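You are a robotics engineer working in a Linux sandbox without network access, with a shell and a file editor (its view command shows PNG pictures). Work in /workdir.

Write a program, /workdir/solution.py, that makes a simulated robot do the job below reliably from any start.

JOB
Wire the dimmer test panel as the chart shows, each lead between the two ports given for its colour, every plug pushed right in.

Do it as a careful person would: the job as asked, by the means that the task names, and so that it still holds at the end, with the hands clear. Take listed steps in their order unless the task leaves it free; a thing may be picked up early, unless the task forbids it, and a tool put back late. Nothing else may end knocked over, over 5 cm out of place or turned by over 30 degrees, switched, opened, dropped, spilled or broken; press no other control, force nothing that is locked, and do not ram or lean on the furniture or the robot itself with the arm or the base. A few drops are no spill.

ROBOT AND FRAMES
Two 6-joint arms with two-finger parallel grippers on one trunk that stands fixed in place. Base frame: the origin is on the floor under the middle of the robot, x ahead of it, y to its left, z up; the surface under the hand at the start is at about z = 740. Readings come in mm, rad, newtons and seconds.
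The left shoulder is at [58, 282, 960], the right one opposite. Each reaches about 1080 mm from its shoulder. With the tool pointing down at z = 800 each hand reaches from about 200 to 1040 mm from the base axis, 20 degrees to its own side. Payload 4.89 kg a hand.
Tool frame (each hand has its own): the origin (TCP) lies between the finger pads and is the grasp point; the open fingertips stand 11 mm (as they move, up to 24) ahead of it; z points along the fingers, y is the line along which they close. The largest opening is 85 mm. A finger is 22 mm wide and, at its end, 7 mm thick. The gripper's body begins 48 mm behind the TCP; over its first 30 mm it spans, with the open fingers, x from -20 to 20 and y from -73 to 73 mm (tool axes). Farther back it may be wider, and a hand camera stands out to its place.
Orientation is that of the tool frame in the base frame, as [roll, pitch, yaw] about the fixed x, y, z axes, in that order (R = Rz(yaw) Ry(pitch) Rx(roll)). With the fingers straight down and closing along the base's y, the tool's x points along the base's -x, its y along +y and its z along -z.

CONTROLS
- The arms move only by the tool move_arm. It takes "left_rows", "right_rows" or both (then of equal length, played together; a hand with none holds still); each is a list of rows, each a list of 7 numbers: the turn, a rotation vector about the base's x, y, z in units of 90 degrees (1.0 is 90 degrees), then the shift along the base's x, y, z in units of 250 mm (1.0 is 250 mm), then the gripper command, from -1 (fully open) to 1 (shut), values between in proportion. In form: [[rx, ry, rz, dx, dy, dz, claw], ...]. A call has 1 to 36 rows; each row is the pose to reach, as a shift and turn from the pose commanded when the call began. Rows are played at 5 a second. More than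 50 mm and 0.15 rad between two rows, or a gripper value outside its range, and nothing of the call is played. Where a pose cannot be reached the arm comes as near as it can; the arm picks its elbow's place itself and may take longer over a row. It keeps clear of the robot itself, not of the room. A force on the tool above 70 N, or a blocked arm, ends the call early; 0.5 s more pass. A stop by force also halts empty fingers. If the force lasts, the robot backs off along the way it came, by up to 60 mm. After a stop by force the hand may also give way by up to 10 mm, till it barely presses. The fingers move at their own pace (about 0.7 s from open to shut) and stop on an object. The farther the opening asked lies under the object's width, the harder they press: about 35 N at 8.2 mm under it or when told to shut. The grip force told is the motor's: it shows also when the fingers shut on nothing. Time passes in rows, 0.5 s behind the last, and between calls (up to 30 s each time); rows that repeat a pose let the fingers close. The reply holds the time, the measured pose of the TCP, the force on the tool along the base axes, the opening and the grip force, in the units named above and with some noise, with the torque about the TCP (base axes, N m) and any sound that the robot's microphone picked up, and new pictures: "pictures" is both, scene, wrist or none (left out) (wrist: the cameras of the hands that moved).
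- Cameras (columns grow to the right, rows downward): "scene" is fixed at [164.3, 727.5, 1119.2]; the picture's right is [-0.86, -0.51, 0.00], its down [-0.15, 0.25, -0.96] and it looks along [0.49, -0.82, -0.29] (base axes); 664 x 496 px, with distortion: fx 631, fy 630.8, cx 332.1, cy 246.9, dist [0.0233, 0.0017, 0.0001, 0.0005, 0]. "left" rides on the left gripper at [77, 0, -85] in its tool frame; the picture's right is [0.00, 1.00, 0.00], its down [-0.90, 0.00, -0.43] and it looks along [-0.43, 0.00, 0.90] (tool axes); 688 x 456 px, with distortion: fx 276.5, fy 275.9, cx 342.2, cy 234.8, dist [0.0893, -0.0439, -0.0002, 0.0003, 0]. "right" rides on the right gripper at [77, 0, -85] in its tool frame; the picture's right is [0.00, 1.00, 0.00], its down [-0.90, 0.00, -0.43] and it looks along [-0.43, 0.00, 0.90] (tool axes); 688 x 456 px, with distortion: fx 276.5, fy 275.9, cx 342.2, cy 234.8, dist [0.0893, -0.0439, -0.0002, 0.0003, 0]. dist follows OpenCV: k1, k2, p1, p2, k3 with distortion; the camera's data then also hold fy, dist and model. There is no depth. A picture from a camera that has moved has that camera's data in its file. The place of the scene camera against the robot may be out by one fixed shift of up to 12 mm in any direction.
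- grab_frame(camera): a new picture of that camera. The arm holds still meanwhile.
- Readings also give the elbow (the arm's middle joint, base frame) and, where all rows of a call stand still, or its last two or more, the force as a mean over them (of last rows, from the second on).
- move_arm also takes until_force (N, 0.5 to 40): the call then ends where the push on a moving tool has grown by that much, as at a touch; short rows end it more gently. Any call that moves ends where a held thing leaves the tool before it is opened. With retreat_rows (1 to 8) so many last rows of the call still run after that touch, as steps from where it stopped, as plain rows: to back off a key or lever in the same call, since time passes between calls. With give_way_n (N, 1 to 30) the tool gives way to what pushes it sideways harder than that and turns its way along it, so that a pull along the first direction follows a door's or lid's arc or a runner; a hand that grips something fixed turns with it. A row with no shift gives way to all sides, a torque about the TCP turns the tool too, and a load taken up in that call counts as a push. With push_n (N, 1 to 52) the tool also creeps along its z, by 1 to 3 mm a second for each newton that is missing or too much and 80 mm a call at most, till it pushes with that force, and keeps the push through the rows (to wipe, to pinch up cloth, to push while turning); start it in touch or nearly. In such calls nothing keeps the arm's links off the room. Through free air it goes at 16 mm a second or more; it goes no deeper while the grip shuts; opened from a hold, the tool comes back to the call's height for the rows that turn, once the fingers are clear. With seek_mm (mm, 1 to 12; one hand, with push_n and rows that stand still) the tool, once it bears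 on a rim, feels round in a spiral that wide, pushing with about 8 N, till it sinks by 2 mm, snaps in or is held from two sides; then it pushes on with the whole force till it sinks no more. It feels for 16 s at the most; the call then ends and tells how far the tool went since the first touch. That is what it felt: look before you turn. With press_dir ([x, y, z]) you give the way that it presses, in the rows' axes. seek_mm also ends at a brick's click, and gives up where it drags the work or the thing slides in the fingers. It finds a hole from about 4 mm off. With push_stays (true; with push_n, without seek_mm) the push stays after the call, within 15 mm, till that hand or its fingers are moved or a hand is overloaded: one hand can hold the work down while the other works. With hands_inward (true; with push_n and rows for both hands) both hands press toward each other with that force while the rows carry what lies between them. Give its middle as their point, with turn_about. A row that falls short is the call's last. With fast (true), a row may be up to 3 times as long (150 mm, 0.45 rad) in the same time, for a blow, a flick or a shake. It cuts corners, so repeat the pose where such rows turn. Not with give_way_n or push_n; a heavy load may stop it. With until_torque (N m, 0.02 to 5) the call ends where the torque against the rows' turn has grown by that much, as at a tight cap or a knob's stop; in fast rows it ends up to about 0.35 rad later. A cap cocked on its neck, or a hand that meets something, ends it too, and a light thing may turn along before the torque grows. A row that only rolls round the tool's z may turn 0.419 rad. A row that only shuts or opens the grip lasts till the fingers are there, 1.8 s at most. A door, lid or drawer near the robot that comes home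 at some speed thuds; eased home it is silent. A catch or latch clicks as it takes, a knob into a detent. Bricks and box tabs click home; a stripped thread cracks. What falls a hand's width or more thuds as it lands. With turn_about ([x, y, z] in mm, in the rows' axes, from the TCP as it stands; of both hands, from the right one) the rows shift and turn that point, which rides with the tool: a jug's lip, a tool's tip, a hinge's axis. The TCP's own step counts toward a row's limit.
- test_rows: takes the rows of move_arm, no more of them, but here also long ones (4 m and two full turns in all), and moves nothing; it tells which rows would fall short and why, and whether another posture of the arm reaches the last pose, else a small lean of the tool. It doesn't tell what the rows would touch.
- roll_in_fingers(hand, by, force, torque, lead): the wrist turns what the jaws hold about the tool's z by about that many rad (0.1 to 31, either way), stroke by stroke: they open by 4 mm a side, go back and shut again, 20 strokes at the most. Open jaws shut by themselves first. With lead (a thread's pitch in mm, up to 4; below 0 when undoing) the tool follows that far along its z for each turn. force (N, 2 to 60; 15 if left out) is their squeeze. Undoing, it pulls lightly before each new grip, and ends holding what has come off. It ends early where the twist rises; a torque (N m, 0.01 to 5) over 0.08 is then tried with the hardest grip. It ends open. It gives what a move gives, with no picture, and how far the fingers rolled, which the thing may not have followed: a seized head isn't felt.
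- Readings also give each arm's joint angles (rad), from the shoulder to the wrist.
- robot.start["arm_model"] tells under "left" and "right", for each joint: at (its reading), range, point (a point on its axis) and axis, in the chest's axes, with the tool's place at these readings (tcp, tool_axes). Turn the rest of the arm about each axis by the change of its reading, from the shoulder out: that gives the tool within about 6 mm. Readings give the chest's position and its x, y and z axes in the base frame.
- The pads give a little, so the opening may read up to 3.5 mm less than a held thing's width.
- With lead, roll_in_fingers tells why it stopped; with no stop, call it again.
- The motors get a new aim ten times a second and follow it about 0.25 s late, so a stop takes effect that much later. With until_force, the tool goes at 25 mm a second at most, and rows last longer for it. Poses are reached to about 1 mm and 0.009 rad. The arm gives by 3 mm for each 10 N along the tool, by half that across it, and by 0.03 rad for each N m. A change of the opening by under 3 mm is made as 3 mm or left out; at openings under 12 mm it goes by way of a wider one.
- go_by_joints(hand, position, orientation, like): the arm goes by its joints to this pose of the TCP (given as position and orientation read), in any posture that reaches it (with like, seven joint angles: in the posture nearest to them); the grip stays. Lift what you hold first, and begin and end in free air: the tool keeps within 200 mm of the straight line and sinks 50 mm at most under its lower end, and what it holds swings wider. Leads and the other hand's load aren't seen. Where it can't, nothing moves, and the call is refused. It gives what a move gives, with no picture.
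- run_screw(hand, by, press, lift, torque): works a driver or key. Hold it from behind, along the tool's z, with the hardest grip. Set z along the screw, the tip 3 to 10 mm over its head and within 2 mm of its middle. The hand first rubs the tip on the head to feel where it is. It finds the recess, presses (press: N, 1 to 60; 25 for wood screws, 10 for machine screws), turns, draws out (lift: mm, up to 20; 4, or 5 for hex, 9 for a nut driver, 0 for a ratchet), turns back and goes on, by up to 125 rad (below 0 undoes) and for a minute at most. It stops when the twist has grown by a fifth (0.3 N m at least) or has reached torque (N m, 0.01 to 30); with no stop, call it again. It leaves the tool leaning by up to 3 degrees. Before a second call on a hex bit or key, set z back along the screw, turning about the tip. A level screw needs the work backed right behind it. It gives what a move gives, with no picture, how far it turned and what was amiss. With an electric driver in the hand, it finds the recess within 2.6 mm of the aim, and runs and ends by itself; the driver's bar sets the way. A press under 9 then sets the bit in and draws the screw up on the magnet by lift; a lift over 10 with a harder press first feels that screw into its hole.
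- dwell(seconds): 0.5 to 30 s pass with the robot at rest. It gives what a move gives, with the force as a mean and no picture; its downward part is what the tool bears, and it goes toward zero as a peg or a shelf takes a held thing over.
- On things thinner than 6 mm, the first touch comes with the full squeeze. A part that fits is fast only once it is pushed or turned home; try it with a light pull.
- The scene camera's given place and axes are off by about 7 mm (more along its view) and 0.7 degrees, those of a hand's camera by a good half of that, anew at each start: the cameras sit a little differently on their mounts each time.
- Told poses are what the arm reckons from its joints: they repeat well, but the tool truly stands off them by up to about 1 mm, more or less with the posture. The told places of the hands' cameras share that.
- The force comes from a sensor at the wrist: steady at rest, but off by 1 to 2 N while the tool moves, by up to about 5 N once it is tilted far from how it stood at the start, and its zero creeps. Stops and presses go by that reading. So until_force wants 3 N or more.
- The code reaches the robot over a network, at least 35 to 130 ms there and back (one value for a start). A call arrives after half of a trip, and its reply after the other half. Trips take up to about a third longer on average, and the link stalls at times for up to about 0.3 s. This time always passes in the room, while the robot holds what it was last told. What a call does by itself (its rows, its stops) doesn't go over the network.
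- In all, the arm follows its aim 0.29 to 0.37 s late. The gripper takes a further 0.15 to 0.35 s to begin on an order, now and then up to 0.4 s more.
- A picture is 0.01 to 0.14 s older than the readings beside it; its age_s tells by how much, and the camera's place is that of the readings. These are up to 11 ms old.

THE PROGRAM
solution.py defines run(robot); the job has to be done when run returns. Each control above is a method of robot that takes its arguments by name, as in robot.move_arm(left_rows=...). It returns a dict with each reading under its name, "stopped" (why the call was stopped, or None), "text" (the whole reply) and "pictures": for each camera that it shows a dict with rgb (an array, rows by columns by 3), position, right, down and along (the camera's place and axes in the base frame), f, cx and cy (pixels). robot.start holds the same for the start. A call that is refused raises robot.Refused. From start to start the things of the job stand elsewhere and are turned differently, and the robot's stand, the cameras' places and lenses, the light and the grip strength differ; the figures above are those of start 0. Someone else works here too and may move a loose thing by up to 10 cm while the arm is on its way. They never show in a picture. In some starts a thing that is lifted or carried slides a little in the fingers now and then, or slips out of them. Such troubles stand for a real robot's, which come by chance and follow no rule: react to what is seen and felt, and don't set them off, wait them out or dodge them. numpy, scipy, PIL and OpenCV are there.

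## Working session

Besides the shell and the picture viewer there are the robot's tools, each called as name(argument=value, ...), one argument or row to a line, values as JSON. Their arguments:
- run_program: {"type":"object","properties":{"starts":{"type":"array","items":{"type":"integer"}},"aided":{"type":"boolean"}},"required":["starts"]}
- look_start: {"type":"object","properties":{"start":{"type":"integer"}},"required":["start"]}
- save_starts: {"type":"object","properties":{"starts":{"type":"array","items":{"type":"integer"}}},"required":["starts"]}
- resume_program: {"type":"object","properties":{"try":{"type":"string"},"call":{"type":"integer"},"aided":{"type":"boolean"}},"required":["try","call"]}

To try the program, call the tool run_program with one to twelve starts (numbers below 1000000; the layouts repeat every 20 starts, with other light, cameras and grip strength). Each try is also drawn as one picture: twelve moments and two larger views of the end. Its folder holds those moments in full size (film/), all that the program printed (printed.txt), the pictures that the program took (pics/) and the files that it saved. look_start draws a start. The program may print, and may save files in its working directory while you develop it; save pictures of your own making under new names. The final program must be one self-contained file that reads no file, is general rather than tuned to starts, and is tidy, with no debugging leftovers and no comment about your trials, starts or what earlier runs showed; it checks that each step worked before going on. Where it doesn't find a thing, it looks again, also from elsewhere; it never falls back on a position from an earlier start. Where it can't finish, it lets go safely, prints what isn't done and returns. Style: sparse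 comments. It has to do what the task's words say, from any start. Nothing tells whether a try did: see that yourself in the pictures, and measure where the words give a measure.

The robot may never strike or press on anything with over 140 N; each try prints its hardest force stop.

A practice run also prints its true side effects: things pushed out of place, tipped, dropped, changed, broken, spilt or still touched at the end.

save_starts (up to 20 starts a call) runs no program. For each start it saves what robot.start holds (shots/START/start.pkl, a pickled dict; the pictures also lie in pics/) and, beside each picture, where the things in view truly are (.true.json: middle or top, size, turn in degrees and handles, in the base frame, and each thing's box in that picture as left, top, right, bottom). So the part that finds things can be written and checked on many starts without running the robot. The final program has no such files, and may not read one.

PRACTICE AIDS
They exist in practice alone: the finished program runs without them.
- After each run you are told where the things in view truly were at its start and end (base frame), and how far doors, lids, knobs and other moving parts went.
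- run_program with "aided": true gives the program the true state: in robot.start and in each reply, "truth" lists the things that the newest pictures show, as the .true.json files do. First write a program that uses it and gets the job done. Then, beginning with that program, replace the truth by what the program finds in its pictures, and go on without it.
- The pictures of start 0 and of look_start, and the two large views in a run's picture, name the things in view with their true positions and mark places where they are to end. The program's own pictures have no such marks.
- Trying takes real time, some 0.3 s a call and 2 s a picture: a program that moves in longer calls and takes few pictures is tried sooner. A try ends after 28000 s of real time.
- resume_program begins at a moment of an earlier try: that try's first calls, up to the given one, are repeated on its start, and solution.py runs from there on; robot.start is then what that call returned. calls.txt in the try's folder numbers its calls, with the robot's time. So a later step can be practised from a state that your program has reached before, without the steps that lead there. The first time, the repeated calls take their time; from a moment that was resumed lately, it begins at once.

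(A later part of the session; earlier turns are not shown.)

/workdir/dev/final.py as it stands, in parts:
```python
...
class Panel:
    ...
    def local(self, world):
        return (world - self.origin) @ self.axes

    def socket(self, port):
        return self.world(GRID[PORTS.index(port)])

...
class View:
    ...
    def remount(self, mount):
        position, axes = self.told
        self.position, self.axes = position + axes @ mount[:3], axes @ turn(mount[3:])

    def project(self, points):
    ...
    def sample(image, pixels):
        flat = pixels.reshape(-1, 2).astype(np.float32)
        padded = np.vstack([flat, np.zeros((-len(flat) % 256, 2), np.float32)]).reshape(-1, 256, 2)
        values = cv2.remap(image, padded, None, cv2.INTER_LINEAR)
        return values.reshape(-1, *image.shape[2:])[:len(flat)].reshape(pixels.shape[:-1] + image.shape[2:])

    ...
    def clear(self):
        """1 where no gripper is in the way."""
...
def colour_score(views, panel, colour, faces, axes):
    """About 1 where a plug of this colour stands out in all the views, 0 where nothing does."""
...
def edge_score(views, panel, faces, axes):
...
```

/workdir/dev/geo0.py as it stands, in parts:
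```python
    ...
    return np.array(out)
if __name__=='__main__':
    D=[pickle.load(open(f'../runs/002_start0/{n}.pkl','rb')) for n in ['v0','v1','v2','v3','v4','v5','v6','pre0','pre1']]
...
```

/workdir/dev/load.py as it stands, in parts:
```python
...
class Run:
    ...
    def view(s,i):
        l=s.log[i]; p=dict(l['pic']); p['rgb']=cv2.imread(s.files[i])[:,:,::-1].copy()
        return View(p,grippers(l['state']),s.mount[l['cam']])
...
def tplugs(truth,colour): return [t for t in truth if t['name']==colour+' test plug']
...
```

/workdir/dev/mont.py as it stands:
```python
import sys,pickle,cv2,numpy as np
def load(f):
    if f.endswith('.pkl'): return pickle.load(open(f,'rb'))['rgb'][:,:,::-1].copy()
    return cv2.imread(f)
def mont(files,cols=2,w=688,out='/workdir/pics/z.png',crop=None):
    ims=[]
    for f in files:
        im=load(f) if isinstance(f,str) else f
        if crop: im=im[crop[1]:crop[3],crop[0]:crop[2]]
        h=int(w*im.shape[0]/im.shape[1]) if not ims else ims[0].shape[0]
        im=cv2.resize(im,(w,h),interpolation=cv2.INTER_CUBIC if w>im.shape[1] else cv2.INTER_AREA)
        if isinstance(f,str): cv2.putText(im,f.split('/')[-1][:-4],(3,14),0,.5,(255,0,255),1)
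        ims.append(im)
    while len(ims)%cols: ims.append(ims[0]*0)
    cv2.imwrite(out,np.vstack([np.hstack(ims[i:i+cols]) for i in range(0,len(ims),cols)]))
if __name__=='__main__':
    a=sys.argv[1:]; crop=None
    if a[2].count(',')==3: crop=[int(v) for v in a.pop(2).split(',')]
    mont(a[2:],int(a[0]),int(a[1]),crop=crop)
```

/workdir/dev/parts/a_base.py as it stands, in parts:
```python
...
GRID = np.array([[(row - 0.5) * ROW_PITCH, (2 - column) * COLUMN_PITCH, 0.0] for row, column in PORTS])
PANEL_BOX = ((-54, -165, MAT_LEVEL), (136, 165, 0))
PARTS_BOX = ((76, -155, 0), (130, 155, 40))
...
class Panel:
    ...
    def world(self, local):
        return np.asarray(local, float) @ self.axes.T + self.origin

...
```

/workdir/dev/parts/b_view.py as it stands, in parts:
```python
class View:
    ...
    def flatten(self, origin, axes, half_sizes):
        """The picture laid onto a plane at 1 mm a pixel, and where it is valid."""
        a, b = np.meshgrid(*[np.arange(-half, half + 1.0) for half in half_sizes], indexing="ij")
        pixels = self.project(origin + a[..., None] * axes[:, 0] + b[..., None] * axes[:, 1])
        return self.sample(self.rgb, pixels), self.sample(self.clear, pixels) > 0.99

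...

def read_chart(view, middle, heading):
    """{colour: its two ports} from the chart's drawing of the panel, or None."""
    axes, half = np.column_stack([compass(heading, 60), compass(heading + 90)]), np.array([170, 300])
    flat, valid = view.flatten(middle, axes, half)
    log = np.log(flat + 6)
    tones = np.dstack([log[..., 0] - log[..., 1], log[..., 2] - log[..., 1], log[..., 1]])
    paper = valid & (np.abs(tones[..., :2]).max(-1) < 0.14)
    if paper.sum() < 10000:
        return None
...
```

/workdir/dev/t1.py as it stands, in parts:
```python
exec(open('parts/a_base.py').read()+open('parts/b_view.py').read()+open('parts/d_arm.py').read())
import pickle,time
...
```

View /tmp/a.png

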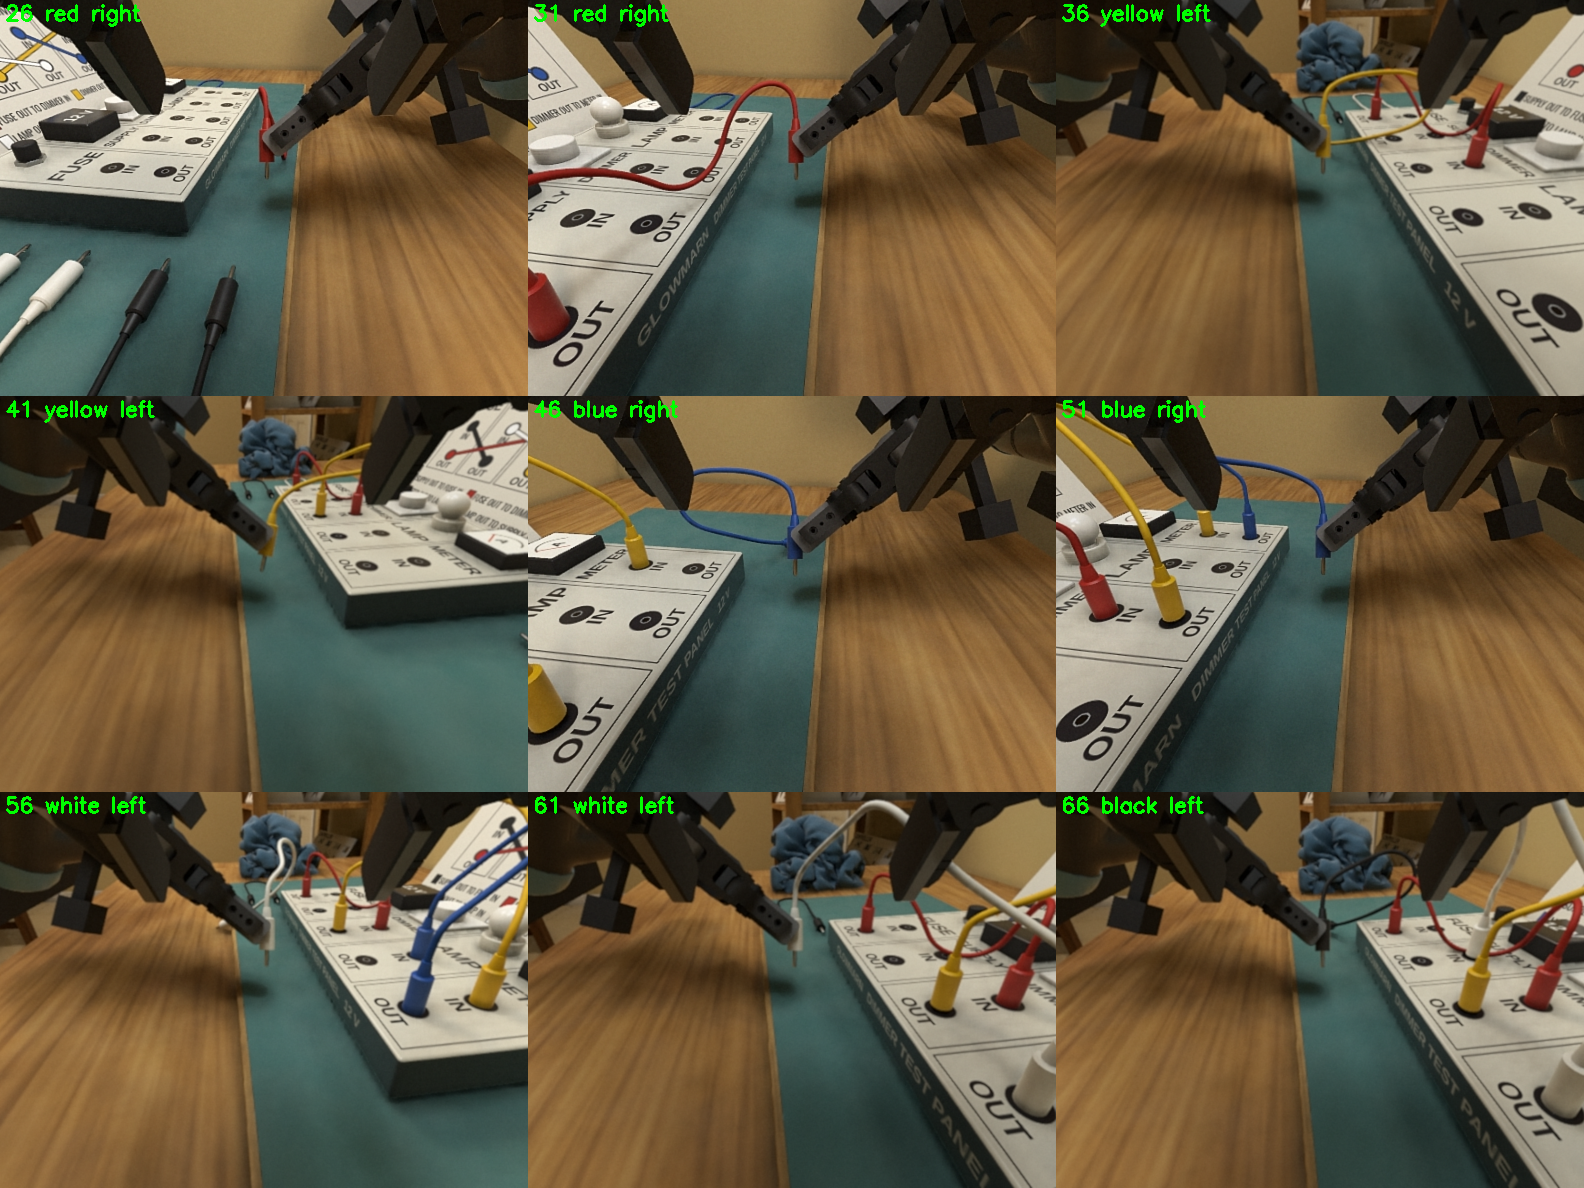

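```bash
cd /workdir/dev; cat > e7.py <<'E'
exec(open('load.py').read())
np.set_printoptions(precision=0)
for name in sorted(glob.glob('/workdir/runs/'+sys.argv[1])):
    R=Run(os.path.basename(name)); print(name[-11:]); cnt={}
    for n in R.notes:
        if n['kind']=='pick' and n['clock']<1000 and R.log[n['n']-1]['truth']:
            T=R.log[n['n']-1]['truth']; P=tplugs(T,n['colour']); c=n['colour']
            up=[t for t in P if t.get('tilt',0)<5 and t['centre'][2]>788]; lo=[t for t in P if t not in up]
            if up and lo:
                d=np.array(lo[0]['centre'])-up[0]['centre']
                later=[t for l in R.log[n['n']+1:n['n']+6] for t in l['truth'] if t['name']==c+' test lead']
                print('  ',c,'dist %.0f bearing %.0f tilt %s'%(np.hypot(*d[:2]),np.degrees(np.arctan2(d[1],d[0]))%360,lo[0].get('tilt')),'->',later and (R.panel.local(np.array(later[-1]['centre'])),later[-1].get('size')))
E
python3 e7.py '009*'
```

```text
/009_start1
   red dist 230 bearing 238 tilt 66 -> (array([ 7., 56., 37.]), None)
   red dist 219 bearing 234 tilt 77 -> (array([ 7., 56., 37.]), None)
   yellow dist 111 bearing 128 tilt 62 -> (array([  8., -55.,  67.]), None)
   blue dist 98 bearing 231 tilt 60 -> (array([ 19., -96.,  95.]), None)
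   white dist 189 bearing 131 tilt 65 -> (array([ 2.,  4., 90.]), None)
   black dist 148 bearing 116 tilt 62 -> (array([57., 74., 41.]), None)
009_start10
   red dist 225 bearing 236 tilt 69 -> (array([19., 61., 37.]), None)
   yellow dist 98 bearing 132 tilt 60 -> (array([-32., -90.,  70.]), None)
   yellow dist 126 bearing 204 tilt 59 -> (array([ 32., -57.,  79.]), None)
   blue dist 91 bearing 229 tilt 63 -> (array([  28., -106.,   88.]), None)
   white dist 180 bearing 134 tilt 63 -> (array([ 7., -1., 91.]), None)
   black dist 148 bearing 117 tilt 62 -> (array([34., 89., 75.]), None)
   black dist 51 bearing 117 tilt 38 -> (array([-89., 118.,  32.]), None)
009_start15
   red dist 179 bearing 228 tilt 73 -> (array([-2., 58., 89.]), None)
   yellow dist 99 bearing 130 tilt 60 -> (array([-30., -88.,  65.]), None)
   yellow dist 123 bearing 203 tilt 50 -> (array([ 37., -54.,  72.]), None)
   blue dist 91 bearing 228 tilt 62 -> (array([  30., -109.,   85.]), None)
   white dist 222 bearing 124 tilt 69 -> (array([-5.,  4., 35.]), None)
   black dist 143 bearing 116 tilt 62 -> (array([-42., 121.,  84.]), None)
   black dist 147 bearing 166 tilt 57 -> (array([ 23., 120.,  52.]), None)
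009_start17
   red dist 227 bearing 237 tilt 69 -> (array([20., 61., 36.]), None)
   yellow dist 97 bearing 131 tilt 59 -> (array([  6., -59.,  71.]), None)
   blue dist 93 bearing 231 tilt 60 -> (array([  27., -108.,   86.]), None)
   white dist 199 bearing 128 tilt 64 -> (array([-2.,  3., 89.]), None)
   black dist 145 bearing 117 tilt 62 -> (array([41., 86., 33.]), None)
009_start19
   red dist 226 bearing 236 tilt 69 -> (array([21., 63., 37.]), None)
   yellow dist 102 bearing 132 tilt 59 -> (array([-32., -86.,  63.]), None)
   yellow dist 122 bearing 205 tilt 54 -> (array([ 37., -48.,  67.]), None)
   blue dist 89 bearing 229 tilt 64 -> (array([  27., -104.,   89.]), None)
   white dist 206 bearing 127 tilt 72 -> (array([-13.,   8.,  45.]), None)
   black dist 145 bearing 117 tilt 62 -> (array([  2., 118.,  55.]), None)
/009_start3
   red dist 225 bearing 236 tilt 69 -> (array([19., 62., 37.]), None)
   yellow dist 98 bearing 132 tilt 63 -> (array([ 28., -57.,  84.]), None)
   blue dist 90 bearing 228 tilt 62 -> (array([  29., -106.,   87.]), None)
   white dist 205 bearing 127 tilt 61 -> (array([-6.,  2., 90.]), None)
   black dist 144 bearing 118 tilt 62 -> (array([55., 68., 47.]), None)
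```

```bash
which gcc cc g++ clang tcc rustc go; nproc; python3 -c "import numba" 2>&1 | tail -1; cd /workdir/dev; cat > e8.py <<'E'
exec(open('load.py').read())
np.set_printoptions(precision=0)
for name in ('009_start3','009_start17','009_start15'):
    R=Run(name); print(name); seen=set()
    for n in R.notes:
        if n['kind']=='measure' and n['colour'] not in seen:
            seen.add(n['colour']); c=n['colour']
            for k in (n['n']-1,n['n']+2):
                T=R.log[k]['truth']
                print('  ',c,k,[(R.panel.local(np.array(t['centre'])),t.get('tilt')) for t in T if t['name'].startswith(c+' test')])
E
python3 e8.py | sed -e 's/array//g'; grep -h "plan_grasp" ../runs/009_start3/log.txt | head -10 | cut -c1-120
```

```text
2
ModuleNotFoundError: No module named 'numba'
009_start3
   red 26 [(([-112.,   25.,    1.]), None), (([-108.,  119.,   18.]), 27), (([-146., -108.,  -38.]), 81)]
   red 29 [(([-65.,  55.,   6.]), None), (([-24., 128.,   6.]), 0), (([-148.,  -59.,  -36.]), 69)]
   yellow 36 [(([-50.,  50.,  37.]), None), (([-106.,   10.,   19.]), 28), (([-101.,  120.,  -26.]), 70)]
   yellow 39 [(([-13.,  -7.,  23.]), None), (([-23.,   0.,   8.]), 2), (([-89.,  73., -24.]), 63)]
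   blue 46 [(([ -50., -172.,   39.]), None), (([-107., -137.,   18.]), 27), (([ -94., -245.,  -26.]), 70)]
   blue 49 [(([ -16., -111.,   22.]), None), (([ -23., -128.,    6.]), 1), (([ -83., -195.,  -24.]), 62)]
   white 56 [(([-83.,  47.,  47.]), None), (([-107.,  -54.,   18.]), 28), (([-143.,  120.,  -33.]), 61)]
   white 59 [(([-58.,  20.,  43.]), None), (([-23., -64.,   6.]), 1), (([-147.,  100.,  -34.]), 61)]
   black 66 [(([-51., 136.,  44.]), None), (([-106.,   74.,   18.]), 28), (([-85., 217., -26.]), 68)]
   black 69 [(([ -5., 124.,  32.]), None), (([-23.,  64.,   6.]), 0), (([-91., 192., -24.]), 62)]
009_start17
   red 26 [(([-113.,   23.,    0.]), None), (([-107.,  118.,   17.]), 29), (([-148., -110.,  -39.]), 81)]
   red 29 [(([-65.,  54.,   5.]), None), (([-23., 128.,   5.]), 0), (([-149.,  -61.,  -37.]), 69)]
   yellow 36 [(([-51.,  58.,  38.]), None), (([-107.,    9.,   19.]), 27), (([-102.,  129.,  -27.]), 71)]
   yellow 39 [(([-4.,  5., 23.]), None), (([-24.,   0.,   5.]), 0), (([-87.,  73., -24.]), 59)]
   blue 46 [(([ -50., -178.,   39.]), None), (([-108., -138.,   17.]), 29), (([ -94., -250.,  -27.]), 69)]
   blue 49 [(([ -13., -117.,   22.]), None), (([ -24., -128.,    5.]), 0), (([ -83., -200.,  -24.]), 60)]
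   white 56 [(([-80.,  43.,  45.]), None), (([-106.,  -55.,   19.]), 28), (([-142.,  115.,  -33.]), 63)]
   white 59 [(([-50.,  21.,  38.]), None), (([-24., -64.,   5.]), 0), (([-145.,   93.,  -35.]), 64)]
   black 66 [(([-49., 135.,  44.]), None), (([-105.,   73.,   19.]), 28), (([-84., 214., -26.]), 67)]
   black 69 [(([ -4., 124.,  31.]), None), (([-23.,  64.,   5.]), 0), (([-90., 193., -25.]), 62)]
009_start15
   red 26 [(([-67.,  44.,  35.]), None), (([-107.,  118.,   18.]), 27), (([-141.,  -14.,  -31.]), 69)]
   red 29 [(([-34.,  53.,  25.]), None), (([-23., 127.,   6.]), 0), (([-143.,   -6.,  -31.]), 73)]
   yellow 36 [(([-52.,  51.,  37.]), None), (([-108.,    9.,   16.]), 28), (([-99., 124., -26.]), 70)]
   yellow 39 [(([-10.,  -5.,  22.]), None), (([-23.,  -1.,   8.]), 2), (([-87.,  74., -23.]), 60)]
   blue 51 [(([ -51., -173.,   39.]), None), (([-107., -139.,   18.]), 27), (([ -95., -246.,  -26.]), 70)]
   blue 54 [(([ -16., -113.,   22.]), None), (([ -23., -129.,    6.]), 0), (([ -84., -196.,  -24.]), 62)]
   white 61 [(([-113.,   37.,    0.]), None), (([-109.,  -55.,   16.]), 28), (([-144.,  171.,  -38.]), 81)]
   white 64 [(([-65.,   4.,  10.]), None), (([-23., -65.,   6.]), 1), (([-148.,  118.,  -37.]), 69)]
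   black 71 [(([-53., 134.,  43.]), None), (([-109.,   73.,   16.]), 29), (([-86., 214., -26.]), 70)]
   black 74 [(([-15., 129.,  48.]), None), (([-23.,  63.,   6.]), 1), (([-85., 192., -24.]), 62)]
100s c52-52 p25-25 plan_grasp(right,red,[ 592.3 -258.5  757.3] h90 t90 s1.02) -> (0,50,9.5,26)
170s c83-83 p30-30 plan_grasp(right,red,[ 500.  -106.4  748.6] h-129 t68 s1.03) -> (30,50,9.5,26)
238s c114-114 p35-35 plan_grasp(left,yellow,[751.9 163.  757.3] h-90 t90 s1.02) -> (0,50,9.5,26)
333s c159-159 p40-40 plan_grasp(left,yellow,[558.3  25.  761.5] h117 t62 s1.01) -> (0,50,7.5,26)
407s c191-191 p45-45 plan_grasp(right,blue,[ 712.3 -258.7  757.3] h90 t90 s1.02) -> (0,50,9.5,26)
477s c222-222 p50-50 plan_grasp(right,blue,[ 564.8 -242.4  761.7] h-118 t63 s1.01) -> (0,50,7.5,26)
544s c252-252 p55-55 plan_grasp(left,white,[651.9 162.7 757.3] h-91 t90 s1.01) -> (0,50,9.5,26)
616s c282-282 p60-60 plan_grasp(left,white,[501.8  52.6 750.7] h152 t61 s0.99) -> (0,50,8.5,26)
684s c313-313 p65-65 plan_grasp(left,black,[551.5 163.  757.3] h-91 t90 s1.00) -> (0,50,9.5,26)
754s c343-343 p70-70 plan_grasp(left,black,[557.6 144.  761.4] h137 t60 s0.99) -> (0,50,7.5,26)which: no gcc in (/usr/local/sbin:/usr/local/bin:/usr/sbin:/usr/bin:/sbin:/bin)
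which: no cc in (/usr/local/sbin:/usr/local/bin:/usr/sbin:/usr/bin:/sbin:/bin)
which: no g++ in (/usr/local/sbin:/usr/local/bin:/usr/sbin:/usr/bin:/sbin:/bin)
which: no clang in (/usr/local/sbin:/usr/local/bin:/usr/sbin:/usr/bin:/sbin:/bin)
which: no tcc in (/usr/local/sbin:/usr/local/bin:/usr/sbin:/usr/bin:/sbin:/bin)
which: no rustc in (/usr/local/sbin:/usr/local/bin:/usr/sbin:/usr/bin:/sbin:/bin)
which: no go in (/usr/local/sbin:/usr/local/bin:/usr/sbin:/usr/bin:/sbin:/bin)
```

```bash
cd /workdir/dev; grep -A8 "carry(left,yellow.*TROUBLE" ../runs/009_start1/log.txt | cut -c1-130; cat > e9.py <<'E'
exec(open('load.py').read())
R=Run('009_start1'); S=Run('009_start3')
ims=[cv2.imread(f)[::-1,::-1] for f in (R.files[40],R.files[41],S.files[37],S.files[39],S.files[47],S.files[57])]
cv2.imwrite('/tmp/a.png',cv2.resize(np.vstack([np.hstack(ims[k:k+3]) for k in (0,3)]),None,fx=.75,fy=.75,interpolation=cv2.INTER_AREA))
E
python3 e9.py
```

```text
291s c137-138 p40-40 carry(left,yellow,[490.1   2.3 784.7]) TROUBLE the plug has slipped out of the left hand
291s c137-138 p40-40 plug_in(left,yellow,(0,2)) TROUBLE the plug has slipped out of the left hand
291s c124-138 p36-40 advance(yellow,(0,2)) TROUBLE the plug has slipped out of the left hand
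294s c138-140 p40-40 let_go(right,yellow) -> None
301s c141-144 p40-40 let_go(left,yellow) -> None
308s c138-146 p40-40 recover(yellow) -> None
318s c152-152 p43-43 spot(views,yellow,[714.5 214.7 755.2],(140,140)) -> 2
     yellow [705.  213.1 757.7] h-88 t88 s1.03 err[ 1.  -0.9  0.7] T90
     yellow [746.6 213.  757.7] h-90 t88 s1.02 err[ 0.6 -1.   0.7] T90
```

View /tmp/a.png

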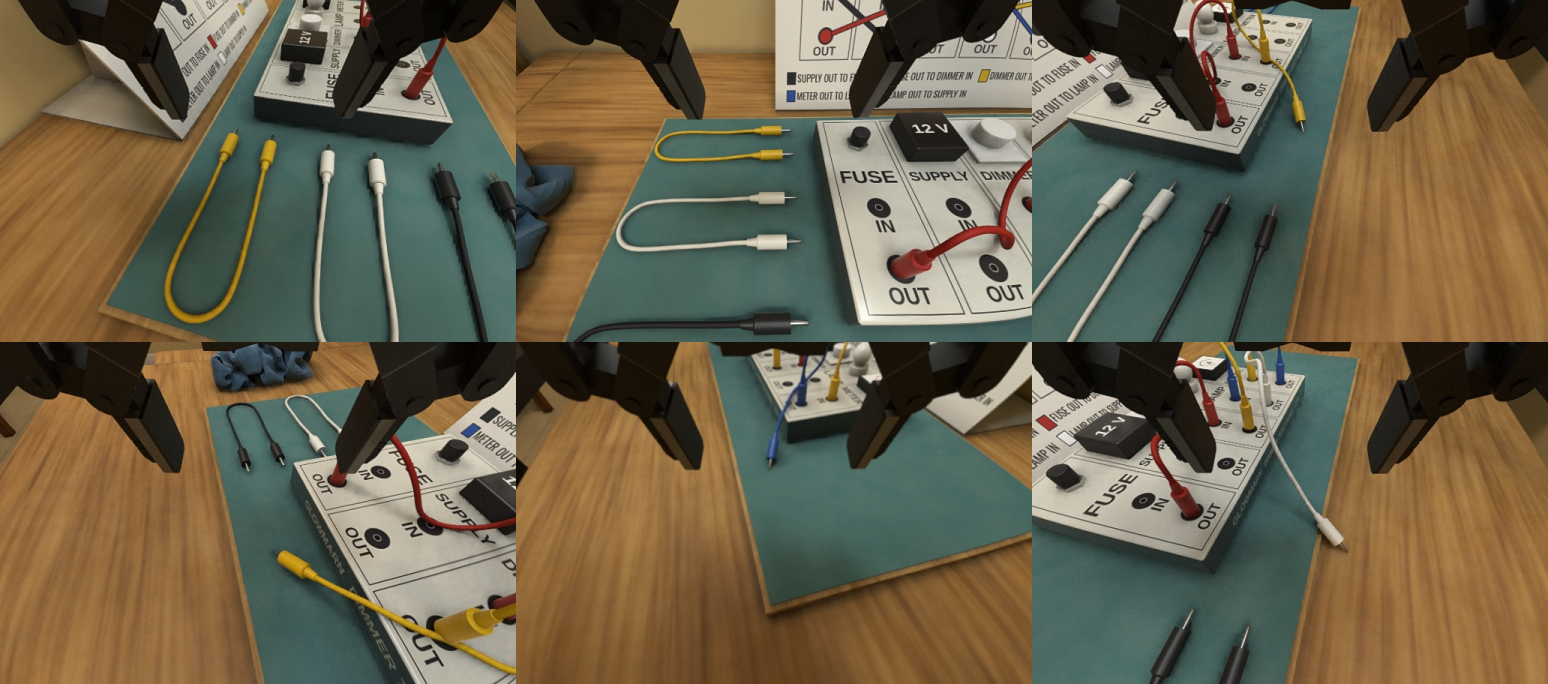

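```bash
cd /workdir/dev; cat > h0.py <<'E'
exec(open('load.py').read())
data=[]
for name in sorted(glob.glob('/workdir/runs/009*')):
    R=Run(os.path.basename(name)); cal={n['hand']:Panel(n['origin'],n['yaw']) for n in R.notes[::-1] if n['kind']=='cal'}
    R.mount={n['hand']:n['mount'] for n in R.notes[::-1] if n['kind']=='cal'}
    p0=[t for t in R.log[0]['truth'] if 'panel' in t['name']][0]['centre']
    groups={}
    for i,l in enumerate(R.log):
        if l['by'][0]=='look_around' and l['state']['clock']<1000:
            groups.setdefault(i-(0 if R.log[i-1]['by'][0]!='look_around' else 1 if R.log[i-2]['by'][0]!='look_around' else 2),[]).append(i)
    for g in groups.values():
        if len(g)<3: continue
        l=R.log[g[1]]; P=cal[l['cam']]
        pn=[t for t in l['truth'] if 'panel' in t['name']]
        if not pn or pn[0]['centre']!=p0: continue
        for t in l['truth']:
            if 'test plug' in t['name'] and t.get('tilt',0)<5 and t['centre'][2]>788:
                port=min(PORTS,key=lambda p:np.linalg.norm(P.socket(p)-t['centre']))
                data.append(dict(run=os.path.basename(name),idx=g,colour=t['name'].split()[0],port=port,z=t['centre'][2]-791,origin=P.origin,yaw=P.yaw,mount=R.mount[l['cam']]))
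pickle.dump(data,open('hdata.pkl','wb')); print(len(data),sum(d['z']>1 for d in data))
E
python3 h0.py; cat > h1.py <<'E'
exec(open('load.py').read())
data=pickle.load(open('hdata.pkl','rb')); runs={}; cache={}
def V(d,i):
    if d['run'] not in runs: runs[d['run']]=Run(d['run'])
    if (d['run'],i) not in cache:
        if len(cache)>12: cache.clear()
        v=runs[d['run']].view(i); v.remount(d['mount']); cache[d['run'],i]=v
    return cache[d['run'],i]
def rise(views,panel,colour,socket):
    heights=np.arange(-3,8.1,0.25); faces=socket+heights[:,None]*UP; axes=np.tile(-UP,(len(heights),1))
    c=colour_score(views,panel,colour,faces,axes); e=edge_score(views,panel,faces,axes)
    k=np.argmax(0.4*c+e); return heights[k],c[k]
if __name__=='__main__':
    res={}
    for d in data:
        P=Panel(d['origin'],d['yaw']); s=P.socket(d['port'])
        views=[v for v in (V(d,i) for i in d['idx']) if np.linalg.norm(v.position-s)<330 and v.sample(v.clear,v.project(s+np.array([0,26])[:,None]*UP)).min()>.99]
        if len(views)<2: continue
        h,c=rise(views,P,d['colour'],s); res.setdefault((d['colour'],d['z']>1),[]).append((h-d['z'],c))
    for k,v in sorted(res.items()): v=np.array(v); print(k,len(v),np.percentile(v[:,0],[0,10,50,90,100]),np.percentile(v[:,1],[0,10,50]))
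E
python3 h1.py
```

```text
82 11
('red', False) 14 [-2.   -1.5  -0.5  -0.25 -0.25] [0.85 0.87 0.99]
('yellow', False) 6 [-2.5  -2.   -1.5   0.25  0.25] [0.87 0.88 0.93]
```

```bash
cd /workdir/dev; python3 - <<'E'
s=open('parts/b_view.py').read()
new='''def top_print(views, panel, margin=0):
    """What is printed on the panel's top, as if seen from straight above, and where the views show it."""
    total, count = 0.0, 0.0
    for view in views:
        flat, valid = view.flatten(panel.origin, panel.axes, np.add(PRINT_HALF, margin))
        light, valid = np.log(flat.max(-1) + 6), valid.astype(np.float32)
        fine, broad = (cv2.GaussianBlur(light * valid, (0, 0), size) / (cv2.GaussianBlur(valid, (0, 0), size) + 1e-4)
                       for size in (1.2, 5))
        total, count = total + np.clip(fine - broad, -0.25, 0.25) * valid, count + valid
    return total / np.maximum(count, 1), np.minimum(count, 1)


def follow_panel(views, panel, known, reach, yaws):
    """The pose near panel at which the views best match its known print, and how well they do (-1 to 1)."""
    def match(yaw):
        seen, valid = top_print(views, Panel(panel.origin, panel.yaw + yaw), reach)
        product, own, other = (cv2.matchTemplate(image, pattern, cv2.TM_CCORR) for image, pattern in (
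            (seen, known), (valid, known ** 2), (seen ** 2, np.ones_like(known))))
        return product / np.sqrt(np.maximum(own, 0.2 * np.sum(known ** 2)) * np.maximum(other, 1))

    scores = ndimage.zoom(np.array([match(yaw) for yaw in yaws]), 4 if reach < 10 else 1, order=3, mode="nearest")
    shares = np.divide(np.unravel_index(scores.argmax(), scores.shape), np.maximum(np.subtract(scores.shape, 1), 1))
    turned = Panel(panel.origin, panel.yaw + yaws[0] + shares[0] * (yaws[-1] - yaws[0]))
    return Panel(turned.world([*reach * (2 * shares[1:] - 1), 0]), turned.yaw), scores.max()


def read_chart('''
s=s.replace('def read_chart(',new,1); open('parts/b_view.py','w').write(s)
s=open('parts/a_base.py').read()
s=s.replace('PANEL_BOX = (','PRINT_HALF = (60, 171)\nPANEL_BOX = (',1); open('parts/a_base.py','w').write(s)
E
cat > p1.py <<'E'
exec(open('load.py').read())
np.set_printoptions(precision=1)
for name in sys.argv[1:]:
    R=Run(name); cal={n['hand']:Panel(n['origin'],n['yaw']) for n in R.notes[::-1] if n['kind']=='cal'}
    R.mount={n['hand']:n['mount'] for n in R.notes[::-1] if n['kind']=='cal'}
    known=top_print([R.view(i) for i in range(1,7)],cal['left'])[0]
    p0=[t for t in R.log[0]['truth'] if 'panel' in t['name']][0]
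    out=[]
    for n in R.notes:
        if n['clock']>1150: break
        if n['kind']=='measure' or n['kind']=='spot' and n['reach'][0]<150:
            idx=list(range(n['n']-n.get('count',1),n['n'])); l=R.log[idx[-1]]; P=cal[l['cam']]
            views=[R.view(i) for i in idx]; t0=time.time()
            Q,sc=follow_panel(views,P,known,5,np.linspace(-1.5,1.5,5))
            pn=[t for t in l['truth'] if 'panel' in t['name']]
            mv=pn and pn[0]['centre']!=p0['centre']
            s=f"{n['kind'][0]}{idx[0]} {sc:.2f} {np.linalg.norm(Q.world(GRID)-P.world(GRID),axis=1).max():.1f} cov{top_print(views,P)[1].mean():.2f}"
            if mv:
                Q,sc=follow_panel(views,P,known,110,np.arange(-30,31,2.)); Q2,sc2=follow_panel(views,Q,known,5,np.linspace(-1.5,1.5,5))
                s+=f" MOVED {sc:.2f} {sc2:.2f} err{Q2.world([41,0,3])-P.world([41,0,3])-np.subtract(pn[0]['centre'],p0['centre'])} yaw {Q2.yaw:.1f} {time.time()-t0:.1f}s"
            out.append(s)
    print(name,' | '.join(out))
E
python3 p1.py 009_start17 009_start1
```

```text
009_start17 s22 0.82 1.0 cov0.88 | m26 0.82 0.5 cov0.97 | s27 0.88 1.3 cov1.00 | m31 0.78 0.3 cov0.90 | s32 0.79 0.5 cov0.57 | m36 0.71 2.0 cov0.90 | s37 0.79 0.5 cov1.00 | m41 0.58 2.8 cov1.00 | s42 0.68 0.3 cov0.77 | m46 0.86 1.0 cov0.55 | s47 0.59 1.3 cov0.81 | m51 0.82 0.3 cov0.74 | s52 0.65 0.5 cov0.98 | m56 0.55 1.8 cov0.99 | s57 0.77 0.3 cov1.00 | m61 0.67 1.6 cov0.72 | s62 0.60 0.5 cov0.92 | m66 0.64 1.4 cov0.72 | s67 0.56 0.6 cov1.00 | m71 0.60 1.1 cov0.53 | s72 0.05 7.4 cov0.92 | s75 0.07 9.0 cov0.62 | s78 0.09 8.1 cov0.96 | s81 0.11 8.1 cov1.00 MOVED 0.70 0.72 err[-0.6  0.5  0. ] yaw -6.0 4.0s | s84 0.03 10.0 cov0.92 | s87 0.07 7.2 cov1.00 MOVED 0.79 0.80 err[-0.3  0.5  0. ] yaw -6.0 4.1s | s90 0.06 7.5 cov1.00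 MOVED 0.78 0.79 err[-0.1  0.7  0. ] yaw -6.0 3.8s | s93 0.05 9.3 cov0.85 MOVED 0.59 0.61 err[0.4 0.4 0. ] yaw -6.0 4.1s | s96 0.05 9.3 cov0.97 | s99 0.16 10.1 cov0.58 | s102 0.12 8.1 cov1.00 MOVED 0.72 0.73 err[-0.8  0.8  0. ] yaw -6.0 4.3s | s105 0.07 5.6 cov0.62 MOVED 0.40 0.41 err[0.2 0.9 0. ] yaw -6.0 4.4s | s108 0.05 9.5 cov0.89 MOVED 0.75 0.76 err[-0.1  0.7  0. ] yaw -6.0 3.9s | s111 0.06 7.2 cov1.00 MOVED 0.78 0.79 err[-0.3  0.7  0. ] yaw -6.0 3.7s | s118 0.07 7.5 cov1.00 MOVED 0.79 0.79 err[-0.3  0.7  0. ] yaw -6.0 4.4s | s121 0.06 7.5 cov1.00 MOVED 0.78 0.79 err[-0.3  0.5  0. ] yaw -6.0 4.5s | s124 0.06 7.4 cov1.00 MOVED 0.79 0.79 err[-0.3  0.7  0. ] yaw -6.0 4.0s | s127 0.04 7.4 cov1.00 MOVED 0.73 0.75 err[-0.3  0.5  0. ] yaw -6.0 4.2s
009_start1 s22 0.93 0.5 cov0.68 | m26 0.81 0.8 cov0.99 | s27 0.92 0.3 cov1.00 | s31 0.87 0.5 cov0.95 | m35 0.75 0.6 cov0.93 | s36 0.77 0.5 cov0.52 | s40 0.84 0.7 cov0.54 | m44 0.81 0.5 cov0.91 | s45 0.79 0.5 cov1.00 | m49 0.70 0.7 cov0.98 | s50 0.85 0.3 cov0.58 | m54 0.85 0.5 cov0.56 | s55 0.67 0.3 cov0.62 | m59 0.78 0.3 cov0.74 | s60 0.69 0.3 cov0.97 | m64 0.66 0.5 cov0.98 | s65 0.77 0.5 cov1.00 | m69 0.74 1.4 cov0.74 | s70 0.70 0.8 cov0.89 | m74 0.72 0.6 cov0.74 | s75 0.64 0.3 cov1.00 | m79 0.65 0.5 cov0.55 | s80 0.09 5.6 cov0.88 MOVED 0.57 0.60 err[-1.2  0.1  0. ] yaw -6.5 4.7s | s83 0.10 7.9 cov0.62 MOVED 0.38 0.40 err[-2.1 -0.2  0. ] yaw -6.7 4.2s | s86 0.10 6.5 cov0.94 | s89 0.11 6.7 cov1.00 MOVED 0.70 0.77 err[-0.6  0.4  0. ] yaw -6.7 4.1s | s92 0.04 6.5 cov0.84 MOVED 0.48 0.51 err[-1.4  0.5  0. ] yaw -6.7 4.2s | s95 0.10 5.1 cov1.00 MOVED 0.73 0.78 err[-0.6  0.7  0. ] yaw -6.7 4.4s | s98 0.10 6.6 cov1.00 MOVED 0.70 0.76 err[-0.6  0.7  0. ] yaw -6.7 4.3s | s101 0.32 6.7 cov0.27 | s104 0.12 6.4 cov1.00 MOVED 0.69 0.74 err[-0.6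  0.4  0. ] yaw -6.6 3.7s | s107 0.10 3.6 cov0.60 MOVED 0.38 0.42 err[-0.8  0.7  0. ] yaw -6.7 4.3s | s110 0.10 6.5 cov1.00 MOVED 0.68 0.74 err[-0.8  0.5  0. ] yaw -6.7 4.4s | s113 0.09 6.3 cov0.60 | s116 0.26 5.8 cov0.34 MOVED 0.74 0.76 err[-0.2  0.7  0. ] yaw -6.5 4.4s
```

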